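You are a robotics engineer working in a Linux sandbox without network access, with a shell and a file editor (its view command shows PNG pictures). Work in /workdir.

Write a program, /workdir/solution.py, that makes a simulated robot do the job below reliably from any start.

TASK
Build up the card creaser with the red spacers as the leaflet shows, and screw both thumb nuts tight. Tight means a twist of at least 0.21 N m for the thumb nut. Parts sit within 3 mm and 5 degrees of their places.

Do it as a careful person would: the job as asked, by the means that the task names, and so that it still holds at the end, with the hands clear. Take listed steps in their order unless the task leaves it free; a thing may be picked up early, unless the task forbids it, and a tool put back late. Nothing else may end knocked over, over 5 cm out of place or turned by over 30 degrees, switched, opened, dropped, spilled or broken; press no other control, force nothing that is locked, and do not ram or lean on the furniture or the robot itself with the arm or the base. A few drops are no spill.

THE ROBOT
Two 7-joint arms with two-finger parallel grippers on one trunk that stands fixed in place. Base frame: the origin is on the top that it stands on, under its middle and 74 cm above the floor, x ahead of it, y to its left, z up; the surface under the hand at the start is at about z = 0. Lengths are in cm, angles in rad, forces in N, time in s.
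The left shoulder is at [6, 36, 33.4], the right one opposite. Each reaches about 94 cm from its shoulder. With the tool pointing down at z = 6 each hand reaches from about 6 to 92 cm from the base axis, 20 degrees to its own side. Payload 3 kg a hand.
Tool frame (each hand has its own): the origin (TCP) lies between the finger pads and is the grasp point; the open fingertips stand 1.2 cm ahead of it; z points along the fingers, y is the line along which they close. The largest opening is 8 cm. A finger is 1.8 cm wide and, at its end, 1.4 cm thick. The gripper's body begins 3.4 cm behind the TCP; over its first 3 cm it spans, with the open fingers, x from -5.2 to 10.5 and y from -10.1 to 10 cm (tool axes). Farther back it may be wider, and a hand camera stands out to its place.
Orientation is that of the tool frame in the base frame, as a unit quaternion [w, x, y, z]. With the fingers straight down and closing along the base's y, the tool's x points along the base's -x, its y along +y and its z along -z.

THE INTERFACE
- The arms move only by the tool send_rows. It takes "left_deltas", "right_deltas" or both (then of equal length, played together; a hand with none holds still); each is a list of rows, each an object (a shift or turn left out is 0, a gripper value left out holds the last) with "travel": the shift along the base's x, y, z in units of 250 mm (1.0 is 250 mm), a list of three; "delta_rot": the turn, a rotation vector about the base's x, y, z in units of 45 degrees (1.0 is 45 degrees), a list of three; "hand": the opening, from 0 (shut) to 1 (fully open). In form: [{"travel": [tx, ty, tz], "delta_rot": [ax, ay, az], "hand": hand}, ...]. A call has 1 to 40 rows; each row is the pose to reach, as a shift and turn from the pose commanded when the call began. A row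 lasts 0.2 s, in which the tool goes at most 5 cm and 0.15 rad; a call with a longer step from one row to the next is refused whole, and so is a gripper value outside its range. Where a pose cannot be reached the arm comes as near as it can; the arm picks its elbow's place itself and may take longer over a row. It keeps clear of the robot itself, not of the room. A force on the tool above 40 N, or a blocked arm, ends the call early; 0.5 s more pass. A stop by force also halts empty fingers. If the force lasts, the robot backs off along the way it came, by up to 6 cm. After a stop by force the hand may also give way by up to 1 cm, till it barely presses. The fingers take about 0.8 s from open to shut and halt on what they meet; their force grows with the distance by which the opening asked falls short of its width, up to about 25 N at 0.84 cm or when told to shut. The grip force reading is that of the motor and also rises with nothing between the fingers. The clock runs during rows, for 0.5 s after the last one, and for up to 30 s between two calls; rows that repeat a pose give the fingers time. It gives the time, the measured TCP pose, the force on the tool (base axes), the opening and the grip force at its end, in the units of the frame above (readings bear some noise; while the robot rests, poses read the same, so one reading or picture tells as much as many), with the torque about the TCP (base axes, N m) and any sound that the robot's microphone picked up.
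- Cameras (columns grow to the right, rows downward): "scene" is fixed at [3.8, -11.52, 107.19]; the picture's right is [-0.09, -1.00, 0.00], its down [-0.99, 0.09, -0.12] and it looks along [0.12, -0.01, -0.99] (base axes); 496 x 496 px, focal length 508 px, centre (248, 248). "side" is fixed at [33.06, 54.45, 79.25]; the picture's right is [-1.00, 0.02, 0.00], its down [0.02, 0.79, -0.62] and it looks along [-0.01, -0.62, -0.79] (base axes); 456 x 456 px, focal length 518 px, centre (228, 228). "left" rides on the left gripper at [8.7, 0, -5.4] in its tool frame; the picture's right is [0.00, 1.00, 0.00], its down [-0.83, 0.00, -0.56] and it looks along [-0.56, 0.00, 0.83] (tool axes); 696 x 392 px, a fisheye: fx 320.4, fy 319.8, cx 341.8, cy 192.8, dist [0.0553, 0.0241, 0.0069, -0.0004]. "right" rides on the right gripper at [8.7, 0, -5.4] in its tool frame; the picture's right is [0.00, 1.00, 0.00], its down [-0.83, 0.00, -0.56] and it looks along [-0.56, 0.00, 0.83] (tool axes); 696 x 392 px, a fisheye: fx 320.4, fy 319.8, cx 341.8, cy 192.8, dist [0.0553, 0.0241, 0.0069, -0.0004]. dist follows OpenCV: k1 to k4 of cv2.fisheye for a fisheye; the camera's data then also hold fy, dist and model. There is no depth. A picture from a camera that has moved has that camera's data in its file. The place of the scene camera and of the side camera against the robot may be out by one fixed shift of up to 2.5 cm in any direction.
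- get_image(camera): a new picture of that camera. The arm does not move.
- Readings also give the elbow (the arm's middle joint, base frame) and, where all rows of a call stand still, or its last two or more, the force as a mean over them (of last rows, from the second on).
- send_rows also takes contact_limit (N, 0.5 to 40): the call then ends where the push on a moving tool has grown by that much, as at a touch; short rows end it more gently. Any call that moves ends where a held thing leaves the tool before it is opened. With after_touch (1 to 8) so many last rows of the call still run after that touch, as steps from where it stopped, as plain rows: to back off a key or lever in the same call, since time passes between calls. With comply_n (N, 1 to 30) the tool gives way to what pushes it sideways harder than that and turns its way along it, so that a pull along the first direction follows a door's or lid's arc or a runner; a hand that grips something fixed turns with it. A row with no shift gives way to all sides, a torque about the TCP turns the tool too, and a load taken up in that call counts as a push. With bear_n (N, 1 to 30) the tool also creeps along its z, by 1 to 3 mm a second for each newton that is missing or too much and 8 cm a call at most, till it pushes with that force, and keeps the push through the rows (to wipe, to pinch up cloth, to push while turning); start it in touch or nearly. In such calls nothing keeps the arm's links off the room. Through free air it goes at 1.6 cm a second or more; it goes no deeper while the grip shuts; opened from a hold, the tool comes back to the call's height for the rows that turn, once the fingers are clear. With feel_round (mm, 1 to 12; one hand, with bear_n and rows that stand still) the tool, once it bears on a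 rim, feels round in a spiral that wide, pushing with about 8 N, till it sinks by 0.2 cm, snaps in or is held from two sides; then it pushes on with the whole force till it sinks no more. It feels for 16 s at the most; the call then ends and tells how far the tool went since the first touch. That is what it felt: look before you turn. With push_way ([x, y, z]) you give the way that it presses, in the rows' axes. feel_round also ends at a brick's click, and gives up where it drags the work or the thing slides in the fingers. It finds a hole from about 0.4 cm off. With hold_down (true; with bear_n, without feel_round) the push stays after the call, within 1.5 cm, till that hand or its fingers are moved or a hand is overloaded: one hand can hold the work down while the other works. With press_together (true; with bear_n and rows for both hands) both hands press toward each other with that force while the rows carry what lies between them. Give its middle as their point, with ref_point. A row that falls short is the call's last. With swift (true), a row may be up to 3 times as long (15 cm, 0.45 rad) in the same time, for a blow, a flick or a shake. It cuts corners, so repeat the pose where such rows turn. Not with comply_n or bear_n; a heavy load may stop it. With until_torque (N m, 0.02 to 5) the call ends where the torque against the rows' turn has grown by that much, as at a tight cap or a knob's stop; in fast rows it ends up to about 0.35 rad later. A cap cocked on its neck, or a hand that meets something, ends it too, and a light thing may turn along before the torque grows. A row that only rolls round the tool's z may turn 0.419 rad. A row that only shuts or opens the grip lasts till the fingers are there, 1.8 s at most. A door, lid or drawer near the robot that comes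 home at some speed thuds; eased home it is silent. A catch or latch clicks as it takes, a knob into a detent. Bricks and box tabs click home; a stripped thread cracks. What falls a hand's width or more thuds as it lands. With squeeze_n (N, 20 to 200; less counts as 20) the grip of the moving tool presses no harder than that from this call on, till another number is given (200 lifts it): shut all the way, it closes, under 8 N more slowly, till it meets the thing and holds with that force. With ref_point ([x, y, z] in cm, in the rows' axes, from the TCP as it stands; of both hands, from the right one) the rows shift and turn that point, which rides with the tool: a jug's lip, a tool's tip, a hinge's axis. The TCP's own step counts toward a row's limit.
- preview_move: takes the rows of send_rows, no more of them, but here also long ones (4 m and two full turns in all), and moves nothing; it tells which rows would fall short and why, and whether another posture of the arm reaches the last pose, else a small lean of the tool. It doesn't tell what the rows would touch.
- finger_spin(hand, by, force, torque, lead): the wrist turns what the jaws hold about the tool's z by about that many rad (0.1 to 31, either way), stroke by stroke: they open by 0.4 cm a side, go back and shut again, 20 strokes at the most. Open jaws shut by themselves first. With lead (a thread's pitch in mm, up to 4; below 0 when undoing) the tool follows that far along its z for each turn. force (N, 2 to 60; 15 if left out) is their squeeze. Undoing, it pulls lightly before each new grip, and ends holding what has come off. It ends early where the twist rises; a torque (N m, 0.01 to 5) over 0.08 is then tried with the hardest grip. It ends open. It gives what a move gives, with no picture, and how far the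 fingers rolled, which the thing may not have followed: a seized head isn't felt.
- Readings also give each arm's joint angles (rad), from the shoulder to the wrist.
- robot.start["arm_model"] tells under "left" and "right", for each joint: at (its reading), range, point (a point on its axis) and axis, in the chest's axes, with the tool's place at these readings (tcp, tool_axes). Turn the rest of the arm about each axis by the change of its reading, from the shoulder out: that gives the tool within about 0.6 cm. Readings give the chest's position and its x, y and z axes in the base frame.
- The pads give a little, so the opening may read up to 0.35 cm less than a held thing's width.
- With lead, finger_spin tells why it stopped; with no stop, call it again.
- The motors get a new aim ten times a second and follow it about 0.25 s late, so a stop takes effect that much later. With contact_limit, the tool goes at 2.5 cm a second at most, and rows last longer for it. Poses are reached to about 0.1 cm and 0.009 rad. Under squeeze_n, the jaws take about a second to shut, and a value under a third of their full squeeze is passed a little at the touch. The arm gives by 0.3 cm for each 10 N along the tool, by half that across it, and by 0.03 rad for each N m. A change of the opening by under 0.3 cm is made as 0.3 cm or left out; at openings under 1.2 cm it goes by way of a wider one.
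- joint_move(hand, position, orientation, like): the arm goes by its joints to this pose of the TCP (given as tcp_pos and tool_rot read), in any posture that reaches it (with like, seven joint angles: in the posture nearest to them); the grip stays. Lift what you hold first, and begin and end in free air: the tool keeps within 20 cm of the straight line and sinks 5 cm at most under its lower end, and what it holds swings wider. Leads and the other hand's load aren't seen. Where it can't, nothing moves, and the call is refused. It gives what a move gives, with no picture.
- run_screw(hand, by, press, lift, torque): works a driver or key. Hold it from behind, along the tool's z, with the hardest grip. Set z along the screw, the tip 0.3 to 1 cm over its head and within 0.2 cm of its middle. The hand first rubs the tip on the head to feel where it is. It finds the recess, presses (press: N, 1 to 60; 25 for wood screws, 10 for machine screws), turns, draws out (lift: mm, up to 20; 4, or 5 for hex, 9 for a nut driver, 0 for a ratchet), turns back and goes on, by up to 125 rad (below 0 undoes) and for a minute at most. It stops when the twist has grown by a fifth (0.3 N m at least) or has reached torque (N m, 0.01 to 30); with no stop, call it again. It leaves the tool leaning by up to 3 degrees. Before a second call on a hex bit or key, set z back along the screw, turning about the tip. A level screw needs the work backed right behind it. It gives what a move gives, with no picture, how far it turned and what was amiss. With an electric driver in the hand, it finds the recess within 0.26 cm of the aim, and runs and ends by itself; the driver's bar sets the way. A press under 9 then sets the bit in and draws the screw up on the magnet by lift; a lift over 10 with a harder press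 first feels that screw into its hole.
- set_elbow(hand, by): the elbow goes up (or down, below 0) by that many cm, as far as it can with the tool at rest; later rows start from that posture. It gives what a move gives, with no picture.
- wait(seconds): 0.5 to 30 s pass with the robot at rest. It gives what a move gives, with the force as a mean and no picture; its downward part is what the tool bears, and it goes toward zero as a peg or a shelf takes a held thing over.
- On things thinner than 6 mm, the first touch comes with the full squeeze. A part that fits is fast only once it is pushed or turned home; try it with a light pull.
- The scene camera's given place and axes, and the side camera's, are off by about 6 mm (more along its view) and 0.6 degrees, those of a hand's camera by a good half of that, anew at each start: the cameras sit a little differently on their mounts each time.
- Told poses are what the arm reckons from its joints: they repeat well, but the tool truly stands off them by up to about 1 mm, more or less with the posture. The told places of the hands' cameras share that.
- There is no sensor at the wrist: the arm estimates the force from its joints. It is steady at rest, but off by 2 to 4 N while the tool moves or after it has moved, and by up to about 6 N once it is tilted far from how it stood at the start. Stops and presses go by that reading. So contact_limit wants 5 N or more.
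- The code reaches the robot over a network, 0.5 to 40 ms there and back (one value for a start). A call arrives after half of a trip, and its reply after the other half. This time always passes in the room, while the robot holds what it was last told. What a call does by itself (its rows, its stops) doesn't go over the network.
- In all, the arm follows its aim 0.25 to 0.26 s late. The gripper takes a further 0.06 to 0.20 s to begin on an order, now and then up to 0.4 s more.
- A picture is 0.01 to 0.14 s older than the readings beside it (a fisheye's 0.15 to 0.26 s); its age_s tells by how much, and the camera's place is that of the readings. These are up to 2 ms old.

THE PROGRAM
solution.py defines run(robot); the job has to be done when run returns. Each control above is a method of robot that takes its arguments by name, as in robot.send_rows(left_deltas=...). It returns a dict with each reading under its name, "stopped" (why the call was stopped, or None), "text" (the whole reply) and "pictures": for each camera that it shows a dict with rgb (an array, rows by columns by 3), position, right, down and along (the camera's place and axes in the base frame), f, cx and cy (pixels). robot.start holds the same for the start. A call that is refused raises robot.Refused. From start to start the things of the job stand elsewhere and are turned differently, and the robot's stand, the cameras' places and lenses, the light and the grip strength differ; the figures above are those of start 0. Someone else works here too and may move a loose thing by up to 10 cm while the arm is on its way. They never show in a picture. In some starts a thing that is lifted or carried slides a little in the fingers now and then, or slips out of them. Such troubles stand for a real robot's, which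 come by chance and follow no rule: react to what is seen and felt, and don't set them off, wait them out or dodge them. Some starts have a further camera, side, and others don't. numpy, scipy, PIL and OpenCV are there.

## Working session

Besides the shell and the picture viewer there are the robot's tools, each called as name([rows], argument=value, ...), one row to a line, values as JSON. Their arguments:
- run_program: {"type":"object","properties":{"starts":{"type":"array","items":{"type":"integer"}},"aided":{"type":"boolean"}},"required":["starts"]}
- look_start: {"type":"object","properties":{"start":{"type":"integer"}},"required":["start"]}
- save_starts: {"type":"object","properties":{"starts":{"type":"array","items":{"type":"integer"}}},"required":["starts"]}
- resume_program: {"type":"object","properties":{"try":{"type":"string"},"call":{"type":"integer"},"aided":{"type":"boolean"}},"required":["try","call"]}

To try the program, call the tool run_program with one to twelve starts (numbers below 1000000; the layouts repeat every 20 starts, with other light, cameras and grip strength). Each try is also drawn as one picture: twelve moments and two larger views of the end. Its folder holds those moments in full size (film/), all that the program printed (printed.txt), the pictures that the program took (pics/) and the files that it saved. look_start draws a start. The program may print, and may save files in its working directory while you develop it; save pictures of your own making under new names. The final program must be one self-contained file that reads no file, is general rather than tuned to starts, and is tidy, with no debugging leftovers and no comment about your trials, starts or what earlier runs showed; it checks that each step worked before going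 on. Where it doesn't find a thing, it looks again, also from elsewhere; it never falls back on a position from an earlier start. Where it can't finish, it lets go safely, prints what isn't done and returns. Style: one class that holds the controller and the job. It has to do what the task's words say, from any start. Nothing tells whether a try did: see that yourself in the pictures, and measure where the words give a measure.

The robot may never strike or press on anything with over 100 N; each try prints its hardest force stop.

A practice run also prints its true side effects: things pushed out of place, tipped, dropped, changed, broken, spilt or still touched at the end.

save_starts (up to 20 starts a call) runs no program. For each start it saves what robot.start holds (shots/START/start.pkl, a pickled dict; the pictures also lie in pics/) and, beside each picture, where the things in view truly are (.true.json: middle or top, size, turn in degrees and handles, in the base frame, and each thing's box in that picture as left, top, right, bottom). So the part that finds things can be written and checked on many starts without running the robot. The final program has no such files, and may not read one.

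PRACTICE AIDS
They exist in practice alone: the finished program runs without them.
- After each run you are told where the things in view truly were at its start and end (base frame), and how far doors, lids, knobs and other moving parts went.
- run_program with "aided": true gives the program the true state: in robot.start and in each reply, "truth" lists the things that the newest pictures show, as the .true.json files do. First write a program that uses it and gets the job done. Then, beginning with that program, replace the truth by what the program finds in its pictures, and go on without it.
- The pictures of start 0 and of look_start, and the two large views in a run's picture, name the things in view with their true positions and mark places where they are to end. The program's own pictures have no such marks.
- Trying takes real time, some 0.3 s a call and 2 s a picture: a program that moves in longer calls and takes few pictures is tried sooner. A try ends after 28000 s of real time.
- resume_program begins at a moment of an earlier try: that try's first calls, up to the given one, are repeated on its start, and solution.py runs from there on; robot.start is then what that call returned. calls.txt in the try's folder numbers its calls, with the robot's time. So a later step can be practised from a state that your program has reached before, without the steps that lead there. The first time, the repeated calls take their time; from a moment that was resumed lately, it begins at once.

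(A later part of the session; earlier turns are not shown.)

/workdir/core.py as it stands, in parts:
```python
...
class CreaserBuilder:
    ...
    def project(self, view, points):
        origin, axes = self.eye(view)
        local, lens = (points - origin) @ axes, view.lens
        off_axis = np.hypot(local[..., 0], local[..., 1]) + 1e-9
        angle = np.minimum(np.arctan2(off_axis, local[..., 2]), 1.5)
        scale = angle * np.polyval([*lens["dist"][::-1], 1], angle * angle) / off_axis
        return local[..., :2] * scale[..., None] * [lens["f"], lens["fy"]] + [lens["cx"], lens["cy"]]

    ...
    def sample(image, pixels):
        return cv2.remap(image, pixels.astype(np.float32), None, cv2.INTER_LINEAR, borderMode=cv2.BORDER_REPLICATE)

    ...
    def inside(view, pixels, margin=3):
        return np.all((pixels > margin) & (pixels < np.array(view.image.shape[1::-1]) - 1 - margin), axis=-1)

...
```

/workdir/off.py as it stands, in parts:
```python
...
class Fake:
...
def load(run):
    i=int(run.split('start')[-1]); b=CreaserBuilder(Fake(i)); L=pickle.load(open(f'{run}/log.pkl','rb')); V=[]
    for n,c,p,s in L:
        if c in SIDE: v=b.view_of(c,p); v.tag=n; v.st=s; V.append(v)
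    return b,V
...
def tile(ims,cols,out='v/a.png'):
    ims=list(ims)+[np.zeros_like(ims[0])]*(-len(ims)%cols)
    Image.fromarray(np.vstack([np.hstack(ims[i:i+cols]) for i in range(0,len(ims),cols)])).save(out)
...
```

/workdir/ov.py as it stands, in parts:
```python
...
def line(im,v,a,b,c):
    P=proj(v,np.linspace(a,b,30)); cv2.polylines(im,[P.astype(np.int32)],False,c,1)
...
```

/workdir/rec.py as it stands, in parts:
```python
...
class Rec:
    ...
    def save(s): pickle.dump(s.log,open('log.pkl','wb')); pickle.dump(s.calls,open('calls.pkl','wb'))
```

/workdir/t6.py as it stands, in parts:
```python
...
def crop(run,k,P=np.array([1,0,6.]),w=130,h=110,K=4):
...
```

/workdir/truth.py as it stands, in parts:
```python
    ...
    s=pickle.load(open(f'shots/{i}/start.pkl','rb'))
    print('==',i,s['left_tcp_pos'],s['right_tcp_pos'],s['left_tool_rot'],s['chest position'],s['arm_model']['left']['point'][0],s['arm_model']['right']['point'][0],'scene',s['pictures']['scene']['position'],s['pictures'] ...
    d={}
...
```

run_program(starts=[86,93,113,117,107,106,133,137])

```text
start 86: the program ran to its end; ended at 1023 s after 543 calls; force stops 0; side effects: none; picture: runs/035_start86/film.png
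truly, at the start (base frame, cm): steel collar middle [42.9, 9.3, 0.6], turned -168.0 degrees; creasing wheel middle [10.5, 1.2, 0.8], turned 166.0 degrees; long spacer middle [27.3, 23.1, 2.4], turned -35.0 degrees; creasing wheel middle [39.8, 23.6, 0.8], turned 141.0 degrees; steel collar middle [15.9, -16.5, 0.6], turned -104.0 degrees; steel collar middle [32.7, -22.3, 0.6], turned -99.0 degrees; rubber roller middle [26.0, -26.4, 0.8], turned -96.0 degrees; long spacer middle [22.4, -14.1, 2.4], turned 49.0 degrees; rubber roller middle [39.7, -27.5, 0.8], turned -161.0 degrees; steel collar middle [32.2, -15.9, 0.6], turned -160.0 degrees; shaft bridge middle [37.3, 3.3, 0.5], turned -176.0 degrees; thumb nut middle [17.9, 18.1, 0.9], turned 1.0 degrees; thumb nut middle [35.9, -43.8, 0.9], turned 119.0 degrees; creaser leaflet middle [58.6, 8.4, 13.3], turned -88.0 degrees
truly, at the end (base frame, cm): steel collar middle [23.5, -0.2, 11.2], turned 117.0 degrees; creasing wheel middle [23.5, -0.1, 3.4], turned 113.0 degrees; long spacer middle [23.5, -5.8, 6.6], turned -48.0 degrees; creasing wheel middle [23.5, -0.2, 9.8], turned -159.0 degrees; steel collar middle [23.5, -5.9, 2.0], turned -79.0 degrees; steel collar middle [23.5, -5.9, 11.2], turned -84.0 degrees; rubber roller middle [23.5, -5.8, 9.8], turned -140.0 degrees; long spacer middle [23.5, -0.2, 6.6], turned 95.0 degrees; rubber roller middle [23.5, -5.9, 3.4], turned -173.0 degrees; steel collar middle [23.5, -0.2, 2.0], turned -114.0 degrees; shaft bridge middle [23.5, -3.0, 12.4], turned -90.0 degrees; thumb nut middle [23.5, -0.1, 13.8], turned -103.0 degrees; thumb nut middle [23.5, -5.8, 13.8], turned 118.0 degrees
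[543] The creaser is built and both nuts are tight.
real 871 s

start 93: the program ran to its end; ended at 1371 s after 790 calls; force stops 0; side effects: none; picture: runs/035_start93/film.png
truly, at the start (base frame, cm): steel collar middle [12.0, 12.5, 0.6], turned -158.0 degrees; creasing wheel middle [40.6, 28.5, 0.8], turned 156.0 degrees; long spacer middle [15.9, 29.7, 2.4], turned -74.0 degrees; creasing wheel middle [32.6, 45.0, 0.8], turned -46.0 degrees; steel collar middle [26.9, 26.7, 0.6], turned 81.0 degrees; steel collar middle [17.3, -30.0, 0.6], turned 140.0 degrees; rubber roller middle [35.8, 15.7, 0.8], turned 153.0 degrees; long spacer middle [23.0, -20.0, 2.4], turned -11.0 degrees; rubber roller middle [42.0, -11.8, 0.8], turned 137.0 degrees; steel collar middle [8.2, -15.2, 0.6], turned -95.0 degrees; shaft bridge middle [31.4, 0.4, 0.5], turned -105.0 degrees; thumb nut middle [42.6, -0.6, 0.9], turned 144.0 degrees; thumb nut middle [12.7, -3.3, 0.9], turned -162.0 degrees; short spacer middle [25.0, 39.0, 1.6], turned -90.0 degrees
truly, at the end (base frame, cm): steel collar middle [23.5, 9.9, 2.0], turned 95.0 degrees; creasing wheel middle [23.5, 9.9, 3.4], turned -130.0 degrees; long spacer middle [23.5, 9.8, 6.6], turned 121.0 degrees; creasing wheel middle [23.5, 9.9, 9.8], turned 175.0 degrees; steel collar middle [23.5, 9.9, 11.2], turned 110.0 degrees; steel collar middle [23.5, 4.1, 11.2], turned 137.0 degrees; rubber roller middle [23.5, 4.1, 3.4], turned 168.0 degrees; long spacer middle [23.5, 4.1, 6.6], turned -105.0 degrees; rubber roller middle [23.5, 4.1, 9.8], turned 137.0 degrees; steel collar middle [23.5, 4.2, 2.0], turned -100.0 degrees; shaft bridge middle [23.5, 7.0, 12.4], turned -90.0 degrees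; thumb nut middle [23.5, 9.8, 13.8], turned 108.0 degrees; thumb nut middle [23.5, 4.2, 13.8], turned -49.0 degrees
[270] Setback: the spacer slipped out of the fingers.
[790] The creaser is built and both nuts are tight.
real 1228 s

start 113: the program ran to its end; ended at 1541 s after 860 calls; force stops 0; side effects: none; picture: runs/035_start113/film.png
truly, at the start (base frame, cm): steel collar middle [12.0, 12.5, 0.6], turned -158.0 degrees; creasing wheel middle [40.6, 28.5, 0.8], turned 156.0 degrees; long spacer middle [15.9, 29.7, 2.4], turned -74.0 degrees; creasing wheel middle [32.6, 45.0, 0.8], turned -46.0 degrees; steel collar middle [26.9, 26.7, 0.6], turned 81.0 degrees; steel collar middle [17.3, -30.0, 0.6], turned 140.0 degrees; rubber roller middle [35.8, 15.7, 0.8], turned 153.0 degrees; long spacer middle [23.0, -20.0, 2.4], turned -11.0 degrees; rubber roller middle [42.0, -11.8, 0.8], turned 137.0 degrees; steel collar middle [8.2, -15.2, 0.6], turned -95.0 degrees; shaft bridge middle [31.4, 0.4, 0.5], turned -105.0 degrees; thumb nut middle [42.6, -0.6, 0.9], turned 144.0 degrees; thumb nut middle [12.7, -3.3, 0.9], turned -162.0 degrees; short spacer middle [25.0, 39.0, 1.6], turned -90.0 degrees
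truly, at the end (base frame, cm): steel collar middle [23.5, 9.8, 2.0], turned 106.0 degrees; creasing wheel middle [23.5, 9.8, 3.4], turned 103.0 degrees; long spacer middle [23.5, 4.1, 6.6], turned 100.0 degrees; creasing wheel middle [23.5, 9.8, 9.8], turned 179.0 degrees; steel collar middle [23.5, 9.9, 11.2], turned 126.0 degrees; steel collar middle [23.5, 4.1, 11.2], turned 139.0 degrees; rubber roller middle [23.5, 4.1, 3.4], turned 165.0 degrees; long spacer middle [23.5, 9.9, 6.6], turned 18.0 degrees; rubber roller middle [23.5, 4.1, 9.8], turned 136.0 degrees; shaft bridge middle [23.4, 7.0, 12.4], turned -90.0 degrees; thumb nut middle [23.5, 9.8, 13.8], turned 110.0 degrees; thumb nut middle [23.5, 4.1, 13.8], turned -49.0 degrees
[144] Setback: the collar is no longer where it was.
[234] Setback: the wheel is not between the fingers.
[301] Setback: the wheel slipped out of the fingers.
[860] The creaser is built and both nuts are tight.
real 1339 s

start 117: the program ran to its end; ended at 1117 s after 581 calls; force stops 0; side effects: none; picture: runs/035_start117/film.png
truly, at the start (base frame, cm): steel collar middle [29.7, 9.7, 0.6], turned -66.0 degrees; creasing wheel middle [11.9, -10.0, 0.8], turned 84.0 degrees; long spacer middle [20.6, 14.6, 2.4], turned 45.0 degrees; creasing wheel middle [34.6, 18.5, 0.8], turned 124.0 degrees; steel collar middle [31.6, -15.2, 0.6], turned -82.0 degrees; steel collar middle [36.2, -24.1, 0.6], turned 118.0 degrees; rubber roller middle [35.1, -46.8, 0.8], turned 178.0 degrees; long spacer middle [41.1, -18.2, 2.4], turned -58.0 degrees; rubber roller middle [34.3, 1.6, 0.8], turned 150.0 degrees; steel collar middle [37.3, 11.1, 0.6], turned -91.0 degrees; shaft bridge middle [8.1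, 10.3, 0.5], turned 104.0 degrees; thumb nut middle [41.8, -12.2, 0.9], turned -120.0 degrees; thumb nut middle [3.5, -10.7, 0.9], turned 110.0 degrees; creaser leaflet middle [56.4, -5.1, 13.3], turned -91.0 degrees
truly, at the end (base frame, cm): steel collar middle [23.5, -0.2, 2.0], turned -74.0 degrees; creasing wheel middle [23.5, -0.1, 9.8], turned 8.0 degrees; long spacer middle [23.5, -0.1, 6.6], turned 30.0 degrees; creasing wheel middle [23.5, -0.2, 3.4], turned 122.0 degrees; steel collar middle [23.5, -5.9, 2.0], turned -7.0 degrees; steel collar middle [23.5, -5.9, 11.2], turned 134.0 degrees; rubber roller middle [23.5, -5.8, 9.8], turned -77.0 degrees; long spacer middle [23.5, -5.9, 6.6], turned 2.0 degrees; rubber roller middle [23.5, -5.8, 3.4], turned -180.0 degrees; steel collar middle [23.5, -0.1, 11.2], turned -135.0 degrees; shaft bridge middle [23.5, -3.1, 12.4], turned -90.0 degrees; thumb nut middle [23.5, -0.2, 13.8], turned -146.0 degrees; thumb nut middle [23.5, -5.9, 13.8], turned -148.0 degrees
[581] The creaser is built and both nuts are tight.
real 1005 s

start 107: the program ran to its end; ended at 1566 s after 741 calls; force stops 0; side effects: none; picture: runs/035_start107/film.png
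truly, at the start (base frame, cm): steel collar middle [35.2, 0.4, 0.6], turned 132.0 degrees; creasing wheel middle [7.5, 23.0, 0.8], turned 152.0 degrees; long spacer middle [28.5, 34.3, 2.4], turned 3.0 degrees; creasing wheel middle [22.6, 16.7, 0.8], turned 154.0 degrees; steel collar middle [38.2, 25.6, 0.6], turned 30.0 degrees; steel collar middle [37.1, -8.3, 0.6], turned 160.0 degrees; rubber roller middle [5.9, -13.0, 0.8], turned -68.0 degrees; long spacer middle [40.9, -44.5, 2.4], turned 70.0 degrees; rubber roller middle [10.6, -0.3, 0.8], turned 140.0 degrees; steel collar middle [41.9, -17.8, 0.6], turned 115.0 degrees; shaft bridge middle [33.2, -26.0, 0.5], turned 127.0 degrees; thumb nut middle [36.0, -13.8, 0.9], turned -5.0 degrees; thumb nut middle [15.2, -25.4, 0.9], turned 73.0 degrees; creaser leaflet middle [57.0, -7.3, 13.3], turned -89.0 degrees
truly, at the end (base frame, cm): steel collar middle [23.5, -5.9, 2.0], turned 83.0 degrees; creasing wheel middle [23.5, -0.2, 9.8], turned -44.0 degrees; long spacer middle [23.5, -5.8, 6.6], turned -87.0 degrees; creasing wheel middle [23.5, -0.2, 3.4], turned 134.0 degrees; steel collar middle [23.5, -5.8, 11.2], turned 30.0 degrees; steel collar middle [23.5, -0.2, 2.0], turned 169.0 degrees; rubber roller middle [23.5, -5.8, 9.8], turned 97.0 degrees; long spacer middle [23.5, -0.2, 6.6], turned 145.0 degrees; rubber roller middle [23.5, -5.9, 3.4], turned -169.0 degrees; steel collar middle [23.5, -0.1, 11.2], turned -167.0 degrees; shaft bridge middle [23.5, -3.0, 12.4], turned 90.0 degrees; thumb nut middle [23.5, -0.2, 13.8], turned -97.0 degrees; thumb nut middle [23.5, -5.8, 13.8], turned 175.0 degrees
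[73] Setback: the right arm has no clear way to [13.  5.  6.].
[83] Setback: the collar is not between the fingers.
[176] Setback: the collar slipped out of the fingers.
[741] The creaser is built and both nuts are tight.
real 1447 s

start 106: the program ran to its end; ended at 1093 s after 573 calls; force stops 0; side effects: none; picture: runs/035_start106/film.png
truly, at the start (base frame, cm): steel collar middle [42.9, 9.3, 0.6], turned -168.0 degrees; creasing wheel middle [10.5, 1.2, 0.8], turned 166.0 degrees; long spacer middle [27.3, 23.1, 2.4], turned -35.0 degrees; creasing wheel middle [39.8, 23.6, 0.8], turned 141.0 degrees; steel collar middle [15.9, -16.5, 0.6], turned -104.0 degrees; steel collar middle [32.7, -22.3, 0.6], turned -99.0 degrees; rubber roller middle [26.0, -26.4, 0.8], turned -96.0 degrees; long spacer middle [22.4, -14.1, 2.4], turned 49.0 degrees; rubber roller middle [39.7, -27.5, 0.8], turned -161.0 degrees; steel collar middle [32.2, -15.9, 0.6], turned -160.0 degrees; shaft bridge middle [37.3, 3.3, 0.5], turned -176.0 degrees; thumb nut middle [17.9, 18.1, 0.9], turned 1.0 degrees; thumb nut middle [35.9, -43.8, 0.9], turned 119.0 degrees; creaser leaflet middle [58.6, 8.4, 13.3], turned -88.0 degrees
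truly, at the end (base frame, cm): steel collar middle [23.5, -0.2, 11.2], turned 117.0 degrees; creasing wheel middle [23.5, -0.1, 3.4], turned 113.0 degrees; long spacer middle [23.5, -5.8, 6.6], turned -50.0 degrees; creasing wheel middle [23.5, -0.1, 9.8], turned -174.0 degrees; steel collar middle [23.5, -5.9, 2.0], turned -76.0 degrees; steel collar middle [23.5, -5.8, 11.2], turned -84.0 degrees; rubber roller middle [23.5, -5.9, 9.8], turned -140.0 degrees; long spacer middle [23.5, -0.2, 6.6], turned 94.0 degrees; rubber roller middle [23.5, -5.9, 3.4], turned -162.0 degrees; steel collar middle [23.5, -0.1, 2.0], turned -127.0 degrees; shaft bridge middle [23.4, -2.9, 12.4], turned -90.0 degrees; thumb nut middle [23.5, -0.2, 13.8], turned -104.0 degrees; thumb nut middle [23.5, -5.9, 13.8], turned 118.0 degrees
[251] Setback: the spacer is not between the fingers.
[573] The creaser is built and both nuts are tight.
real 963 s

start 133: the program ran to its end; ended at 1340 s after 750 calls; force stops 0; side effects: none; picture: runs/035_start133/film.png
truly, at the start (base frame, cm): steel collar middle [12.0, 12.5, 0.6], turned -158.0 degrees; creasing wheel middle [40.6, 28.5, 0.8], turned 156.0 degrees; long spacer middle [15.9, 29.7, 2.4], turned -74.0 degrees; creasing wheel middle [32.6, 45.0, 0.8], turned -46.0 degrees; steel collar middle [26.9, 26.7, 0.6], turned 81.0 degrees; steel collar middle [17.3, -30.0, 0.6], turned 140.0 degrees; rubber roller middle [35.8, 15.7, 0.8], turned 153.0 degrees; long spacer middle [23.0, -20.0, 2.4], turned -11.0 degrees; rubber roller middle [42.0, -11.8, 0.8], turned 137.0 degrees; steel collar middle [8.2, -15.2, 0.6], turned -95.0 degrees; shaft bridge middle [31.4, 0.4, 0.5], turned -105.0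 degrees; thumb nut middle [42.6, -0.6, 0.9], turned 144.0 degrees; thumb nut middle [12.7, -3.3, 0.9], turned -162.0 degrees; creaser leaflet middle [57.0, 17.5, 13.3], turned -87.0 degrees; short spacer middle [25.0, 39.0, 1.6], turned -90.0 degrees; short spacer middle [25.0, -25.0, 1.6], turned -90.0 degrees
truly, at the end (base frame, cm): steel collar middle [23.5, 9.9, 2.0], turned 111.0 degrees; creasing wheel middle [23.5, 9.8, 3.4], turned -129.0 degrees; long spacer middle [23.5, 4.1, 6.6], turned 31.0 degrees; creasing wheel middle [23.5, 9.8, 9.8], turned 179.0 degrees; steel collar middle [23.5, 9.9, 11.2], turned 110.0 degrees; steel collar middle [23.5, 4.1, 11.2], turned 139.0 degrees; rubber roller middle [23.5, 4.2, 3.4], turned -173.0 degrees; long spacer middle [23.5, 9.8, 6.6], turned 65.0 degrees; rubber roller middle [23.5, 4.1, 9.8], turned 137.0 degrees; steel collar middle [23.5, 4.2, 2.0], turned -98.0 degrees; shaft bridge middle [23.5, 7.0, 12.4], turned -90.0 degrees; thumb nut middle [23.5, 9.8, 13.8], turned 107.0 degrees; thumb nut middle [23.5, 4.1, 13.8], turned -51.0 degrees
[156] Setback: the collar slipped out of the fingers.
[750] The creaser is built and both nuts are tight.
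real 1176 s

start 137: the program ran to its end; ended at 1266 s after 682 calls; force stops 0; side effects: none; picture: runs/035_start137/film.png
truly, at the start (base frame, cm): steel collar middle [29.7, 9.7, 0.6], turned -66.0 degrees; creasing wheel middle [11.9, -10.0, 0.8], turned 84.0 degrees; long spacer middle [20.6, 14.6, 2.4], turned 45.0 degrees; creasing wheel middle [34.6, 18.5, 0.8], turned 124.0 degrees; steel collar middle [31.6, -15.2, 0.6], turned -82.0 degrees; steel collar middle [36.2, -24.1, 0.6], turned 118.0 degrees; rubber roller middle [35.1, -46.8, 0.8], turned 178.0 degrees; long spacer middle [41.1, -18.2, 2.4], turned -58.0 degrees; rubber roller middle [34.3, 1.6, 0.8], turned 150.0 degrees; steel collar middle [37.3, 11.1, 0.6], turned -91.0 degrees; shaft bridge middle [8.1, 10.3, 0.5], turned 104.0 degrees; thumb nut middle [41.8, -12.2, 0.9], turned -120.0 degrees; thumb nut middle [3.5, -10.7, 0.9], turned 110.0 degrees; creaser leaflet middle [56.4, -5.1, 13.3], turned -91.0 degrees; short spacer middle [25.0, -35.0, 1.6], turned -90.0 degrees
truly, at the end (base frame, cm): steel collar middle [23.5, -0.1, 2.0], turned -79.0 degrees; creasing wheel middle [23.5, -0.1, 9.8], turned 15.0 degrees; long spacer middle [23.5, -0.2, 6.6], turned 32.0 degrees; creasing wheel middle [23.5, -0.2, 3.4], turned 124.0 degrees; steel collar middle [23.5, -5.9, 2.0], turned -64.0 degrees; steel collar middle [23.5, -5.9, 11.2], turned 133.0 degrees; rubber roller middle [23.5, -5.9, 9.8], turned -75.0 degrees; long spacer middle [23.5, -5.9, 6.6], turned 2.0 degrees; rubber roller middle [23.5, -5.9, 3.4], turned -180.0 degrees; steel collar middle [23.5, -0.2, 11.2], turned -136.0 degrees; shaft bridge middle [23.5, -3.0, 12.4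], turned -90.0 degrees; thumb nut middle [23.5, -0.1, 13.8], turned -135.0 degrees; thumb nut middle [23.5, -5.8, 13.8], turned -144.0 degrees
[109] Setback: the collar is not between the fingers.
[311] Setback: the wheel slipped out of the fingers.
[508] Setback: the bridge is no longer where it was.
[682] The creaser is built and both nuts are tight.
real 1096 s
```

```bash
cd /workdir; for r in 034_start80 035_start113 035_start106 035_start107 035_start137; do echo $r; grep -B5 -A2 "not between" runs/$r/trace.txt | cut -c1-150 | sed 's/SURVEY.*/SURVEY/; s/rot .*\] \[/[/; s/stopped in row.*as muc//' | grep -v "SEAT\| ON \|SETDOWN\|Setback"; done; grep SEAT runs/035_start113/trace.txt | head -2;  python - <<'E'
from PIL import Image
im=Image.open('runs/035_start113/film.png'); print(im.size); im.crop((0,600,1280,1000)).save('v/a.png')
E
```

```text
034_start80
[116 t137 r134] PICK collar [33.35 -7.39  0.6 ] left [300.   0.] gap 1.9 guard inf up 1.0
[121 t144 r138]     seek take 25 [33.39 -7.43  0.6 ] d [ 0.48 -0.38  0.  ] [0.91] 0.91
[125 t150 r141]     fit take [25, 26] [33.41 -7.45  0.57] d [ 0.13 -0.21 -0.34] [0.91 0.  ]
[125 t150 r141]     fit take [26] [33.52 -7.26  0.51] d [ 1.18  1.9  -0.53] [0.02]
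[148 t185 r183] SURVEY
[155 t185 r192] PICK collar [  9.54 -24.06   0.6 ] right [68. 48.] gap 0.1 guard 0.4 up 1.0
035_start113
[221 t332 r349] PICK wheel [40.59 28.38  0.8 ] right [15.  0.] gap 2.6 guard inf up 1.0
[229 t342 r355]     seek take 52 [40.55 28.37  0.8 ] d [-0.45 -0.12  0.  ] [0.84] 0.84
[233 t348 r359]     fit take [52, 53] [40.57 28.37  0.77] d [ 0.2   0.04 -0.32] [0.84 0.02]
[233 t348 r359]     fit take [53] [40.51 28.51  1.03] d [-0.57  1.4   2.61] [0.07]
[257 t382 r403] SURVEY
[260 t407 r419] PICK wheel [41.27 37.48  0.75] left [330.   0.] gap 1.7 guard inf up 1.0
035_start106
[239 t319 r308] PICK spacer [27.25 22.99  2.4 ] right [105.   0.] gap 0.9 guard 6.7 up 1.0
[246 t330 r315]     seek take 55 [27.35 23.01  2.4 ] d [0.98 0.17 0.  ] [0.78] 0.78
[250 t337 r319]     fit take [55, 56] [27.35 23.02  2.39] d [-0.03  0.1  -0.13] [0.78 0.08]
[250 t337 r319]     fit take [56] [27.66 22.34  2.87] d [ 3.07 -6.83  4.82] [0.1]
[273 t372 r351] SURVEY
[273 t372 r353] PICK spacer [23.16 18.26  2.4 ] right [105.   0.] gap 2.5 guard 8.6 up 1.0
035_start107
[73 t99 r109] PICK collar [35.15  0.47  0.6 ] left [300.   0.] gap 1.8 guard inf up 1.0
[78 t105 r113]     seek take 20 [35.17  0.43  0.6 ] d [ 0.2  -0.44  0.  ] [0.91] 0.91
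[82 t111 r117]     fit take [20, 21] [35.16  0.44  0.62] d [-0.08  0.15  0.24] [0.9 0. ]
[82 t111 r117]     fit take [21] [35.    0.34  0.71] d [-1.61 -1.04  0.83] [0.04]
[128 t208 r289] SURVEY
[130 t208 r310] PICK roller [10.64 -0.23  0.8 ] left [225. -21.] gap 0.2 guard 0.2 up 1.0
035_start137
[97 t131 r122] PICK collar [ 31.64 -15.08   0.6 ] left [195.   0.] gap 1.7 guard 17.2 up 1.0
[104 t141 r129]     seek take 26 [ 31.73 -15.13   0.6 ] d [ 0.85 -0.48  0.  ] [0.71] 0.71
[108 t148 r133]     fit take [26, 27] [ 31.65 -15.16   0.49] d [-0.74 -0.26 -1.09] [0.76 0.04]
[108 t148 r133]     fit take [27] [ 31.63 -15.34   0.41] d [-0.22 -1.77 -0.82] [0.07]
[132 t182 r186] SURVEY
[133 t182 r213] PICK collar [ 27.19 -18.85   0.6 ] left [255.   0.] gap 1.9 guard 10.1 up 1.0
[139 t189 r181]   SEAT collar ([0.5, -0.3, -0.1], [0.51, 0.63], 0.57)
[221 t332 r349]   SEAT collar ([0.1, 0.5, -0.0], [0.56, 0.64], 0.6)
(1280, 1000)
```

View /workdir/v/a.png

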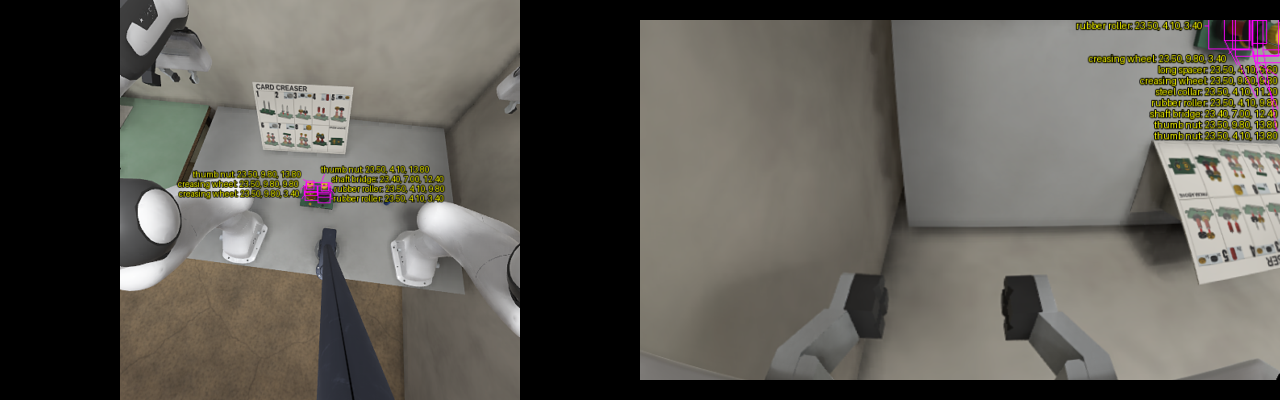

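```bash
cd /workdir; cat rec.py | head -40; cat > t46.py <<'E'
from off import *
import json
ims=[]
G=np.stack(np.meshgrid(np.arange(85,15,-.2),np.arange(-35,-95,-.2),indexing='ij'),-1); G=np.dstack([G,np.zeros(G.shape[:2])])
for run in['035_start113','035_start133','034_start90','034_start99','034_start87']:
    b,V=load('runs/'+run); vars(b).update(pickle.loads(V[-1].st['info']['snap']))
    v=max((v for v in V if v.hand=='right'),key=lambda v:b.inside(v,b.project(v,np.array([[x,b.base.centre[1]-66,0] for x in range(30,72,4)]))).sum()-.05*v.origin[1]+.1*v.origin[2])
    px=b.project(v,G); im=b.sample(v.lens['rgb'],px)*b.inside(v,px)[...,None].astype(np.uint8); print(run,b.base.centre,v.origin)
    for y in range(-40,-95,-10): cv2.line(im,(int((-35-y)*5),0),(int((-35-y)*5),12),(255,0,0)); cv2.putText(im,str(y),(int((-35-y)*5)-16,24),0,.4,(255,255,0))
    ims.append(im)
tile(ims,5)
for i in range(20): s=Fake(i).start; print(i,round(s['right_tcp_pos'][1]),end='; ')
E
OMP_NUM_THREADS=1 python t46.py
```

```text
import pickle, time, numpy as np
class Rec:
    "robot proxy that logs pictures and calls"
    def __init__(s,robot): s.r=robot; s.start=robot.start; s.Refused=robot.Refused; s.log=[]; s.calls=[]; s.tag=''; s.st=dict(robot.start); s.n=0; s.info=None
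    def __getattr__(s,name):
        f=getattr(s.r,name)
        def g(**kw):
            t=time.time(); s.n+=1
            try: r=f(**kw)
            except s.Refused as e: s.calls.append((name,kw,{'refused':str(e)},time.time()-t)); raise
            s.st.update(r); lite={k:v for k,v in s.st.items() if k not in('pictures','arm_model')}
            s.calls.append((name,kw,{k:v for k,v in r.items() if k not in('pictures','truth')},time.time()-t))
            if name=='get_image': s.log.append((s.tag,kw['camera'],r['pictures'][kw['camera']],{**lite,'call':s.n,'info':s.info() if s.info else None}))
            return r
        return g
    def save(s): pickle.dump(s.log,open('log.pkl','wb')); pickle.dump(s.calls,open('calls.pkl','wb'))
035_start113 [23.45  6.92  0.7 ] [ 29.64 -24.07  42.05]
035_start133 [23.53  6.94  0.7 ] [ 29.73 -24.01  41.94]
034_start90 [23.52  7.06  0.7 ] [ 29.76 -24.    42.07]
034_start99 [23.51  6.99  0.7 ] [ 29.75 -23.98  42.04]
034_start87 [23.43 -3.05  0.7 ] [ 29.63 -24.03  41.98]
0 -45; 1 -3; 2 -45; 3 -10; 4 -33; 5 -29; 6 -30; 7 -32; 8 -45; 9 -40; 10 -24; 11 -30; 12 -25; 13 -36; 14 -42; 15 -29; 16 -16; 17 -38; 18 -26; 19 -7; 
```

View /workdir/v/a.png

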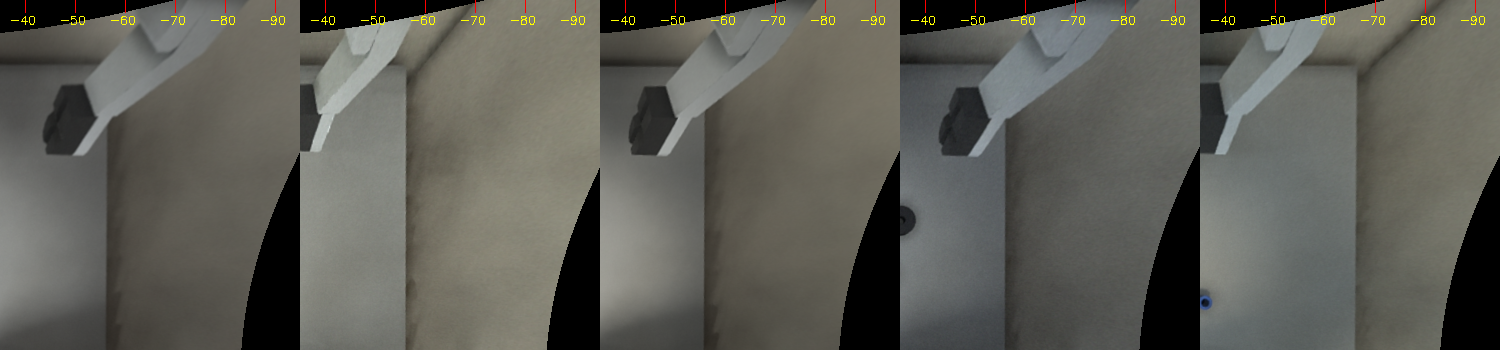

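```bash
cd /workdir; ls; wc -l src/*.py; cat src/00_head.py
```

```text
__pycache__
basepos.py
bases.json
build.sh
cal
camlib.py
core.py
core_before13.py
dev.py
devlib.py
ed1.py
ed10.py
ed11.py
ed12.py
ed13.py
ed14.py
ed15.py
ed16.py
ed17.py
ed18.py
ed19.py
ed2.py
ed20.py
ed3.py
ed4.py
ed5.py
ed6.py
ed7.py
ed8.py
ed9.py
exp1.py
exp10.py
exp2.py
exp3.py
exp4.py
exp5.py
exp6.py
exp7.py
exp8.py
exp9.py
fallback1.py
fitplate.py
kin.py
mkcal.py
mksurv.py
mont.py
o0.pkl
o1.pkl
o1.txt
o2.txt
off.py
oracle_in.pkl
ov.py
pics
plantest.py
prof.py
rec.py
runs
short.sh
shots
solution.py
src
start0
surv
t1.py
t10.py
t11.py
t12.py
t13.py
t14.py
t15.py
t16.py
t17.py
t18.py
t19.py
t2.py
t20.py
t21.py
t22.py
t23.py
t24.py
t25.py
t26.py
t27.py
t28.py
t29.py
t3.py
t30.py
t31.py
t32.py
t33.py
t34.py
t35.py
t36.py
t37.py
t38.py
t39.py
t4.py
t40.py
t41.py
t42.py
t43.py
t44.py
t45.py
t46.py
t5.py
t6.py
t7.py
t8.py
t9.py
tri.py
truth.py
v
vis.py
x.pkl
  113 src/00_head.py
  289 src/10_motion.py
  257 src/20_vision.py
   93 src/25_find.py
  265 src/30_plan.py
  119 src/35_survey.py
  330 src/40_job.py
 1466 total
"""Builds up the card creaser as its leaflet shows and tightens both thumb nuts.

Lengths are in cm, angles in rad and forces in N, all in the robot's base frame.
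"""
from contextlib import suppress
from itertools import islice, product
from types import SimpleNamespace as Record

import cv2
import numpy as np
from scipy.optimize import least_squares
from scipy.spatial.transform import Rotation

# The leaflet's steps: what goes on the shaft at the yellow dot and on the one at the black dot.
STEPS = [("collar", "collar"), ("wheel", "roller"), ("spacer", "spacer"), ("wheel", "roller"),
         ("collar", "collar"), ("bridge",), ("nut", "nut")]

# Half the width between the jaws, half the length, height, radii of end face and bore, height of the grip, colour.
KINDS = {
    "collar": Record(radius=1.4, reach=1.4, height=1.2, rim=1.38, bore=0.76, grip=1.35, colour="steel"),
    "wheel": Record(radius=2.8, reach=2.8, height=1.6, rim=2.55, bore=0.76, grip=1.35, colour="yellow"),
    "roller": Record(radius=2.8, reach=2.8, height=1.6, rim=2.78, bore=0.76, grip=1.35, colour="black"),
    "spacer": Record(radius=1.3, reach=1.3, height=4.8, rim=1.29, bore=0.72, grip=4.2, colour="red"),
    "short spacer": Record(radius=1.3, reach=1.3, height=3.2, rim=1.29, bore=0.72, grip=2.6, colour="blue"),
    "bridge": Record(radius=1.5, reach=4.7, height=1.0, rim=1.5, bore=0.46, grip=1.35, colour="green"),
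    "nut": Record(radius=1.4, reach=1.4, height=1.8, rim=1.36, bore=0.42, grip=1.7, colour="yellow"),
}
# The turned parts' upper halves, as radius and height from the bore outward.
PROFILES = {
    "collar": [(0.72, 0.48), (0.84, 0.6), (1.34, 0.6), (1.4, 0.54)],
    "wheel": [(0.72, 0.68), (0.84, 0.8), (2.44, 0.8), (2.5, 0.74), (2.5, 0.21), (2.8, 0.01)],
    "roller": [(0.72, 0.68), (0.84, 0.8), (2.68, 0.8), (2.8, 0.68)],
    "spacer": [(0.72, 2.28), (0.84, 2.4), (1.24, 2.4), (1.3, 2.34)],
    "short spacer": [(0.72, 1.48), (0.84, 1.6), (1.24, 1.6), (1.3, 1.54)],
    "nut": [(0.4, 0.89), (0.41, 0.9), (1.3, 0.9), (1.36, 0.82)],
}
THREAD = Record(pitch_mm=1.25, roll=36, twist=0.26, stroke=1.1)

# The creaser's base in its own frame: y runs from the black dot's shaft to the yellow dot's.
PLATE = np.array([4.905, 7.40, 1.4])
SHAFT_Y = 2.85
SHAFT_SHOULDER, SHAFT_TIP = 11.7, 13.6
DOT = Record(x=-3.895, radius=0.59)
SCREW = Record(y=8.67, z=0.72, radius=0.495)
LEAFLET = Record(half_width=21.0, height=26.5, lean=0.55)
# The room behind the leaflet counts as a wall, in the form of a very large ball.
WALL = Record(behind=20.0, radius=1000.0)
WORK_RADIUS = 60

# The gripper as boxes in the tool frame (x, y, z from and to): palm, motor, camera, camera stalk.
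HAND_BOXES = np.array([[-2.2, 2.2, -10.2, 10.2, -10.5, -3.4], [-5.2, -2.0, -1.9, 1.9, -8.0, -4.1],
                       [6.6, 10.7, -1.9, 1.9, -7.6, -3.3], [2.0, 8.0, -0.8, 0.8, -10.0, -5.5]])
CORNERS = np.array([corner for box in HAND_BOXES for corner in product(*box.reshape(3, 2))])
PAD = Record(ahead=1.2, half_width=0.9)
# How far down a part's side the pads must reach: on a creasing wheel, past its ridge.
LEAST_BITE, WHEEL_BITE = 0.55, 1.05
# A finger's thickness, with the stretch of the tool's z over which it holds.
FINGER = [(1.4, -0.7, 1.2), (2.0, -2.0, -0.7), (2.6, -3.4, -2.0)]
JAW_PLAY = 1.0
# How far a fit may shift and turn a part: about the axes of the tool that holds it, and when it has fallen.
IN_PADS = [0.2, 0.05, 0.2, 0, 0.1, 0]
ANY_POSE = [0.3, 0.3, 0.3, 0.2, 0.2, 0.2]
APPROACH = 7.0
# How far the robot keeps a hand off the foot and the column of its own arm and of the other one.
OWN_GUARD, OTHER_GUARD = (2.0, 1.8), (2.8, 4.2)
# Leans of the tool for parts that it cannot reach from straight above.
TILTS = np.radians([0, -20, -10, 12, 24, 35, 45])
FINE_TILTS = np.radians([0, -24, -21, -18, -14, -10, -5, 8, 16, 24, 32, 40, 45, 48, 51, 60])
# Searches for a grip: the leans, whether in fine steps and off the middle, the elbow's swings, and the least room
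# to spare toward things and toward the robot's guards.
FROM_ABOVE = Record(tilts=[0.0], fine=False, swings=[0], least=(0, 0.6))
WIDER_SEARCHES = [Record(tilts=TILTS, fine=False, swings=[0], least=(0, 0)),
                  Record(tilts=FINE_TILTS, fine=True, swings=[0], least=(0, -0.6)),
                  Record(tilts=TILTS, fine=False, swings=[0.5, -0.5, 1, -1], least=(0, 0))]
LAST_SEARCH = Record(tilts=FINE_TILTS, fine=True, swings=[0, 0.5, -0.5], least=(-0.25, -1.2))
AMPLE_GAP = 0.5
# The leans in which the tool sets a part down, and how far a part may lean then and still come to rest as meant.
RELEASE_TILTS, SAFE_LEAN = np.radians(np.arange(-27, 56)), np.radians(19)
# The ways in which a part can rest, the best first. Only a nut has a wrong way up: its thread does not catch then.
STANDING, LYING, UPSIDE_DOWN = range(3)
SIDE = {"left": 1, "right": -1}
UP = np.array([0.0, 0.0, 1.0])

# Poses of the left hand (x, y, z, yaw and tilt in degrees); the right hand takes their mirror images.
PARK = (37, 46, 46, 0, 0)
OPEN_AIR = (32, 8, 30, 0, 0)
LOOKOUTS = [(36, 24, 34, 0, 20), (26, 6, 34, -180, 10), (20, -8, 34, -90, 20)]
MORE_LOOKOUTS = [(13, -9, 34, -90, 10), (42, 2, 36, 0, 25), (40, 40, 34, -180, 5)]
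# Places of the tool beside the base, in its own x and y, from which its camera still has the base in view.
VIEW_SHIFTS = np.array([(0, 0), (6, 0), (0, 6), (0, -6), (6, 6), (6, -6), (12, 0), (6, 12), (6, -12)])

# The table as a grid of cells for plan views, and the least step in colour that counts as an edge.
CELL = 0.2
GRID = np.stack(np.meshgrid(np.arange(-6, 68, CELL), np.arange(-64, 64, CELL), indexing="ij"), -1)
EDGE_CONTRAST = 0.09
CREASE = 0.5
# The least merit of a part in a survey, from close by and on its seat.
LEAST_MERIT, CLOSE_MERIT, SEAT_MERIT = 0.6, 0.45, 0.33
# The rank of a fallen part from which on it needs no further look.
SURE_RANK = 0.65
# The least answer to a stencil, and what is taken off the rank for a propped pose.
COLOUR_DOUBTS, STEEL_DOUBTS = (0.3, 0.03), (0.12, 0.09)

# Where to try a part next that does not go on its shaft, in the tool's x and y.
NUDGES = [(0, 0), (0, 0), (0.15, 0), (-0.15, 0), (0, 0.15), (0, -0.15), (0.3, 0), (-0.3, 0)]
FITTING_PUSH = 9
TRIES = 12


class Setback(Exception):
    """A step did not work out as planned."""
```

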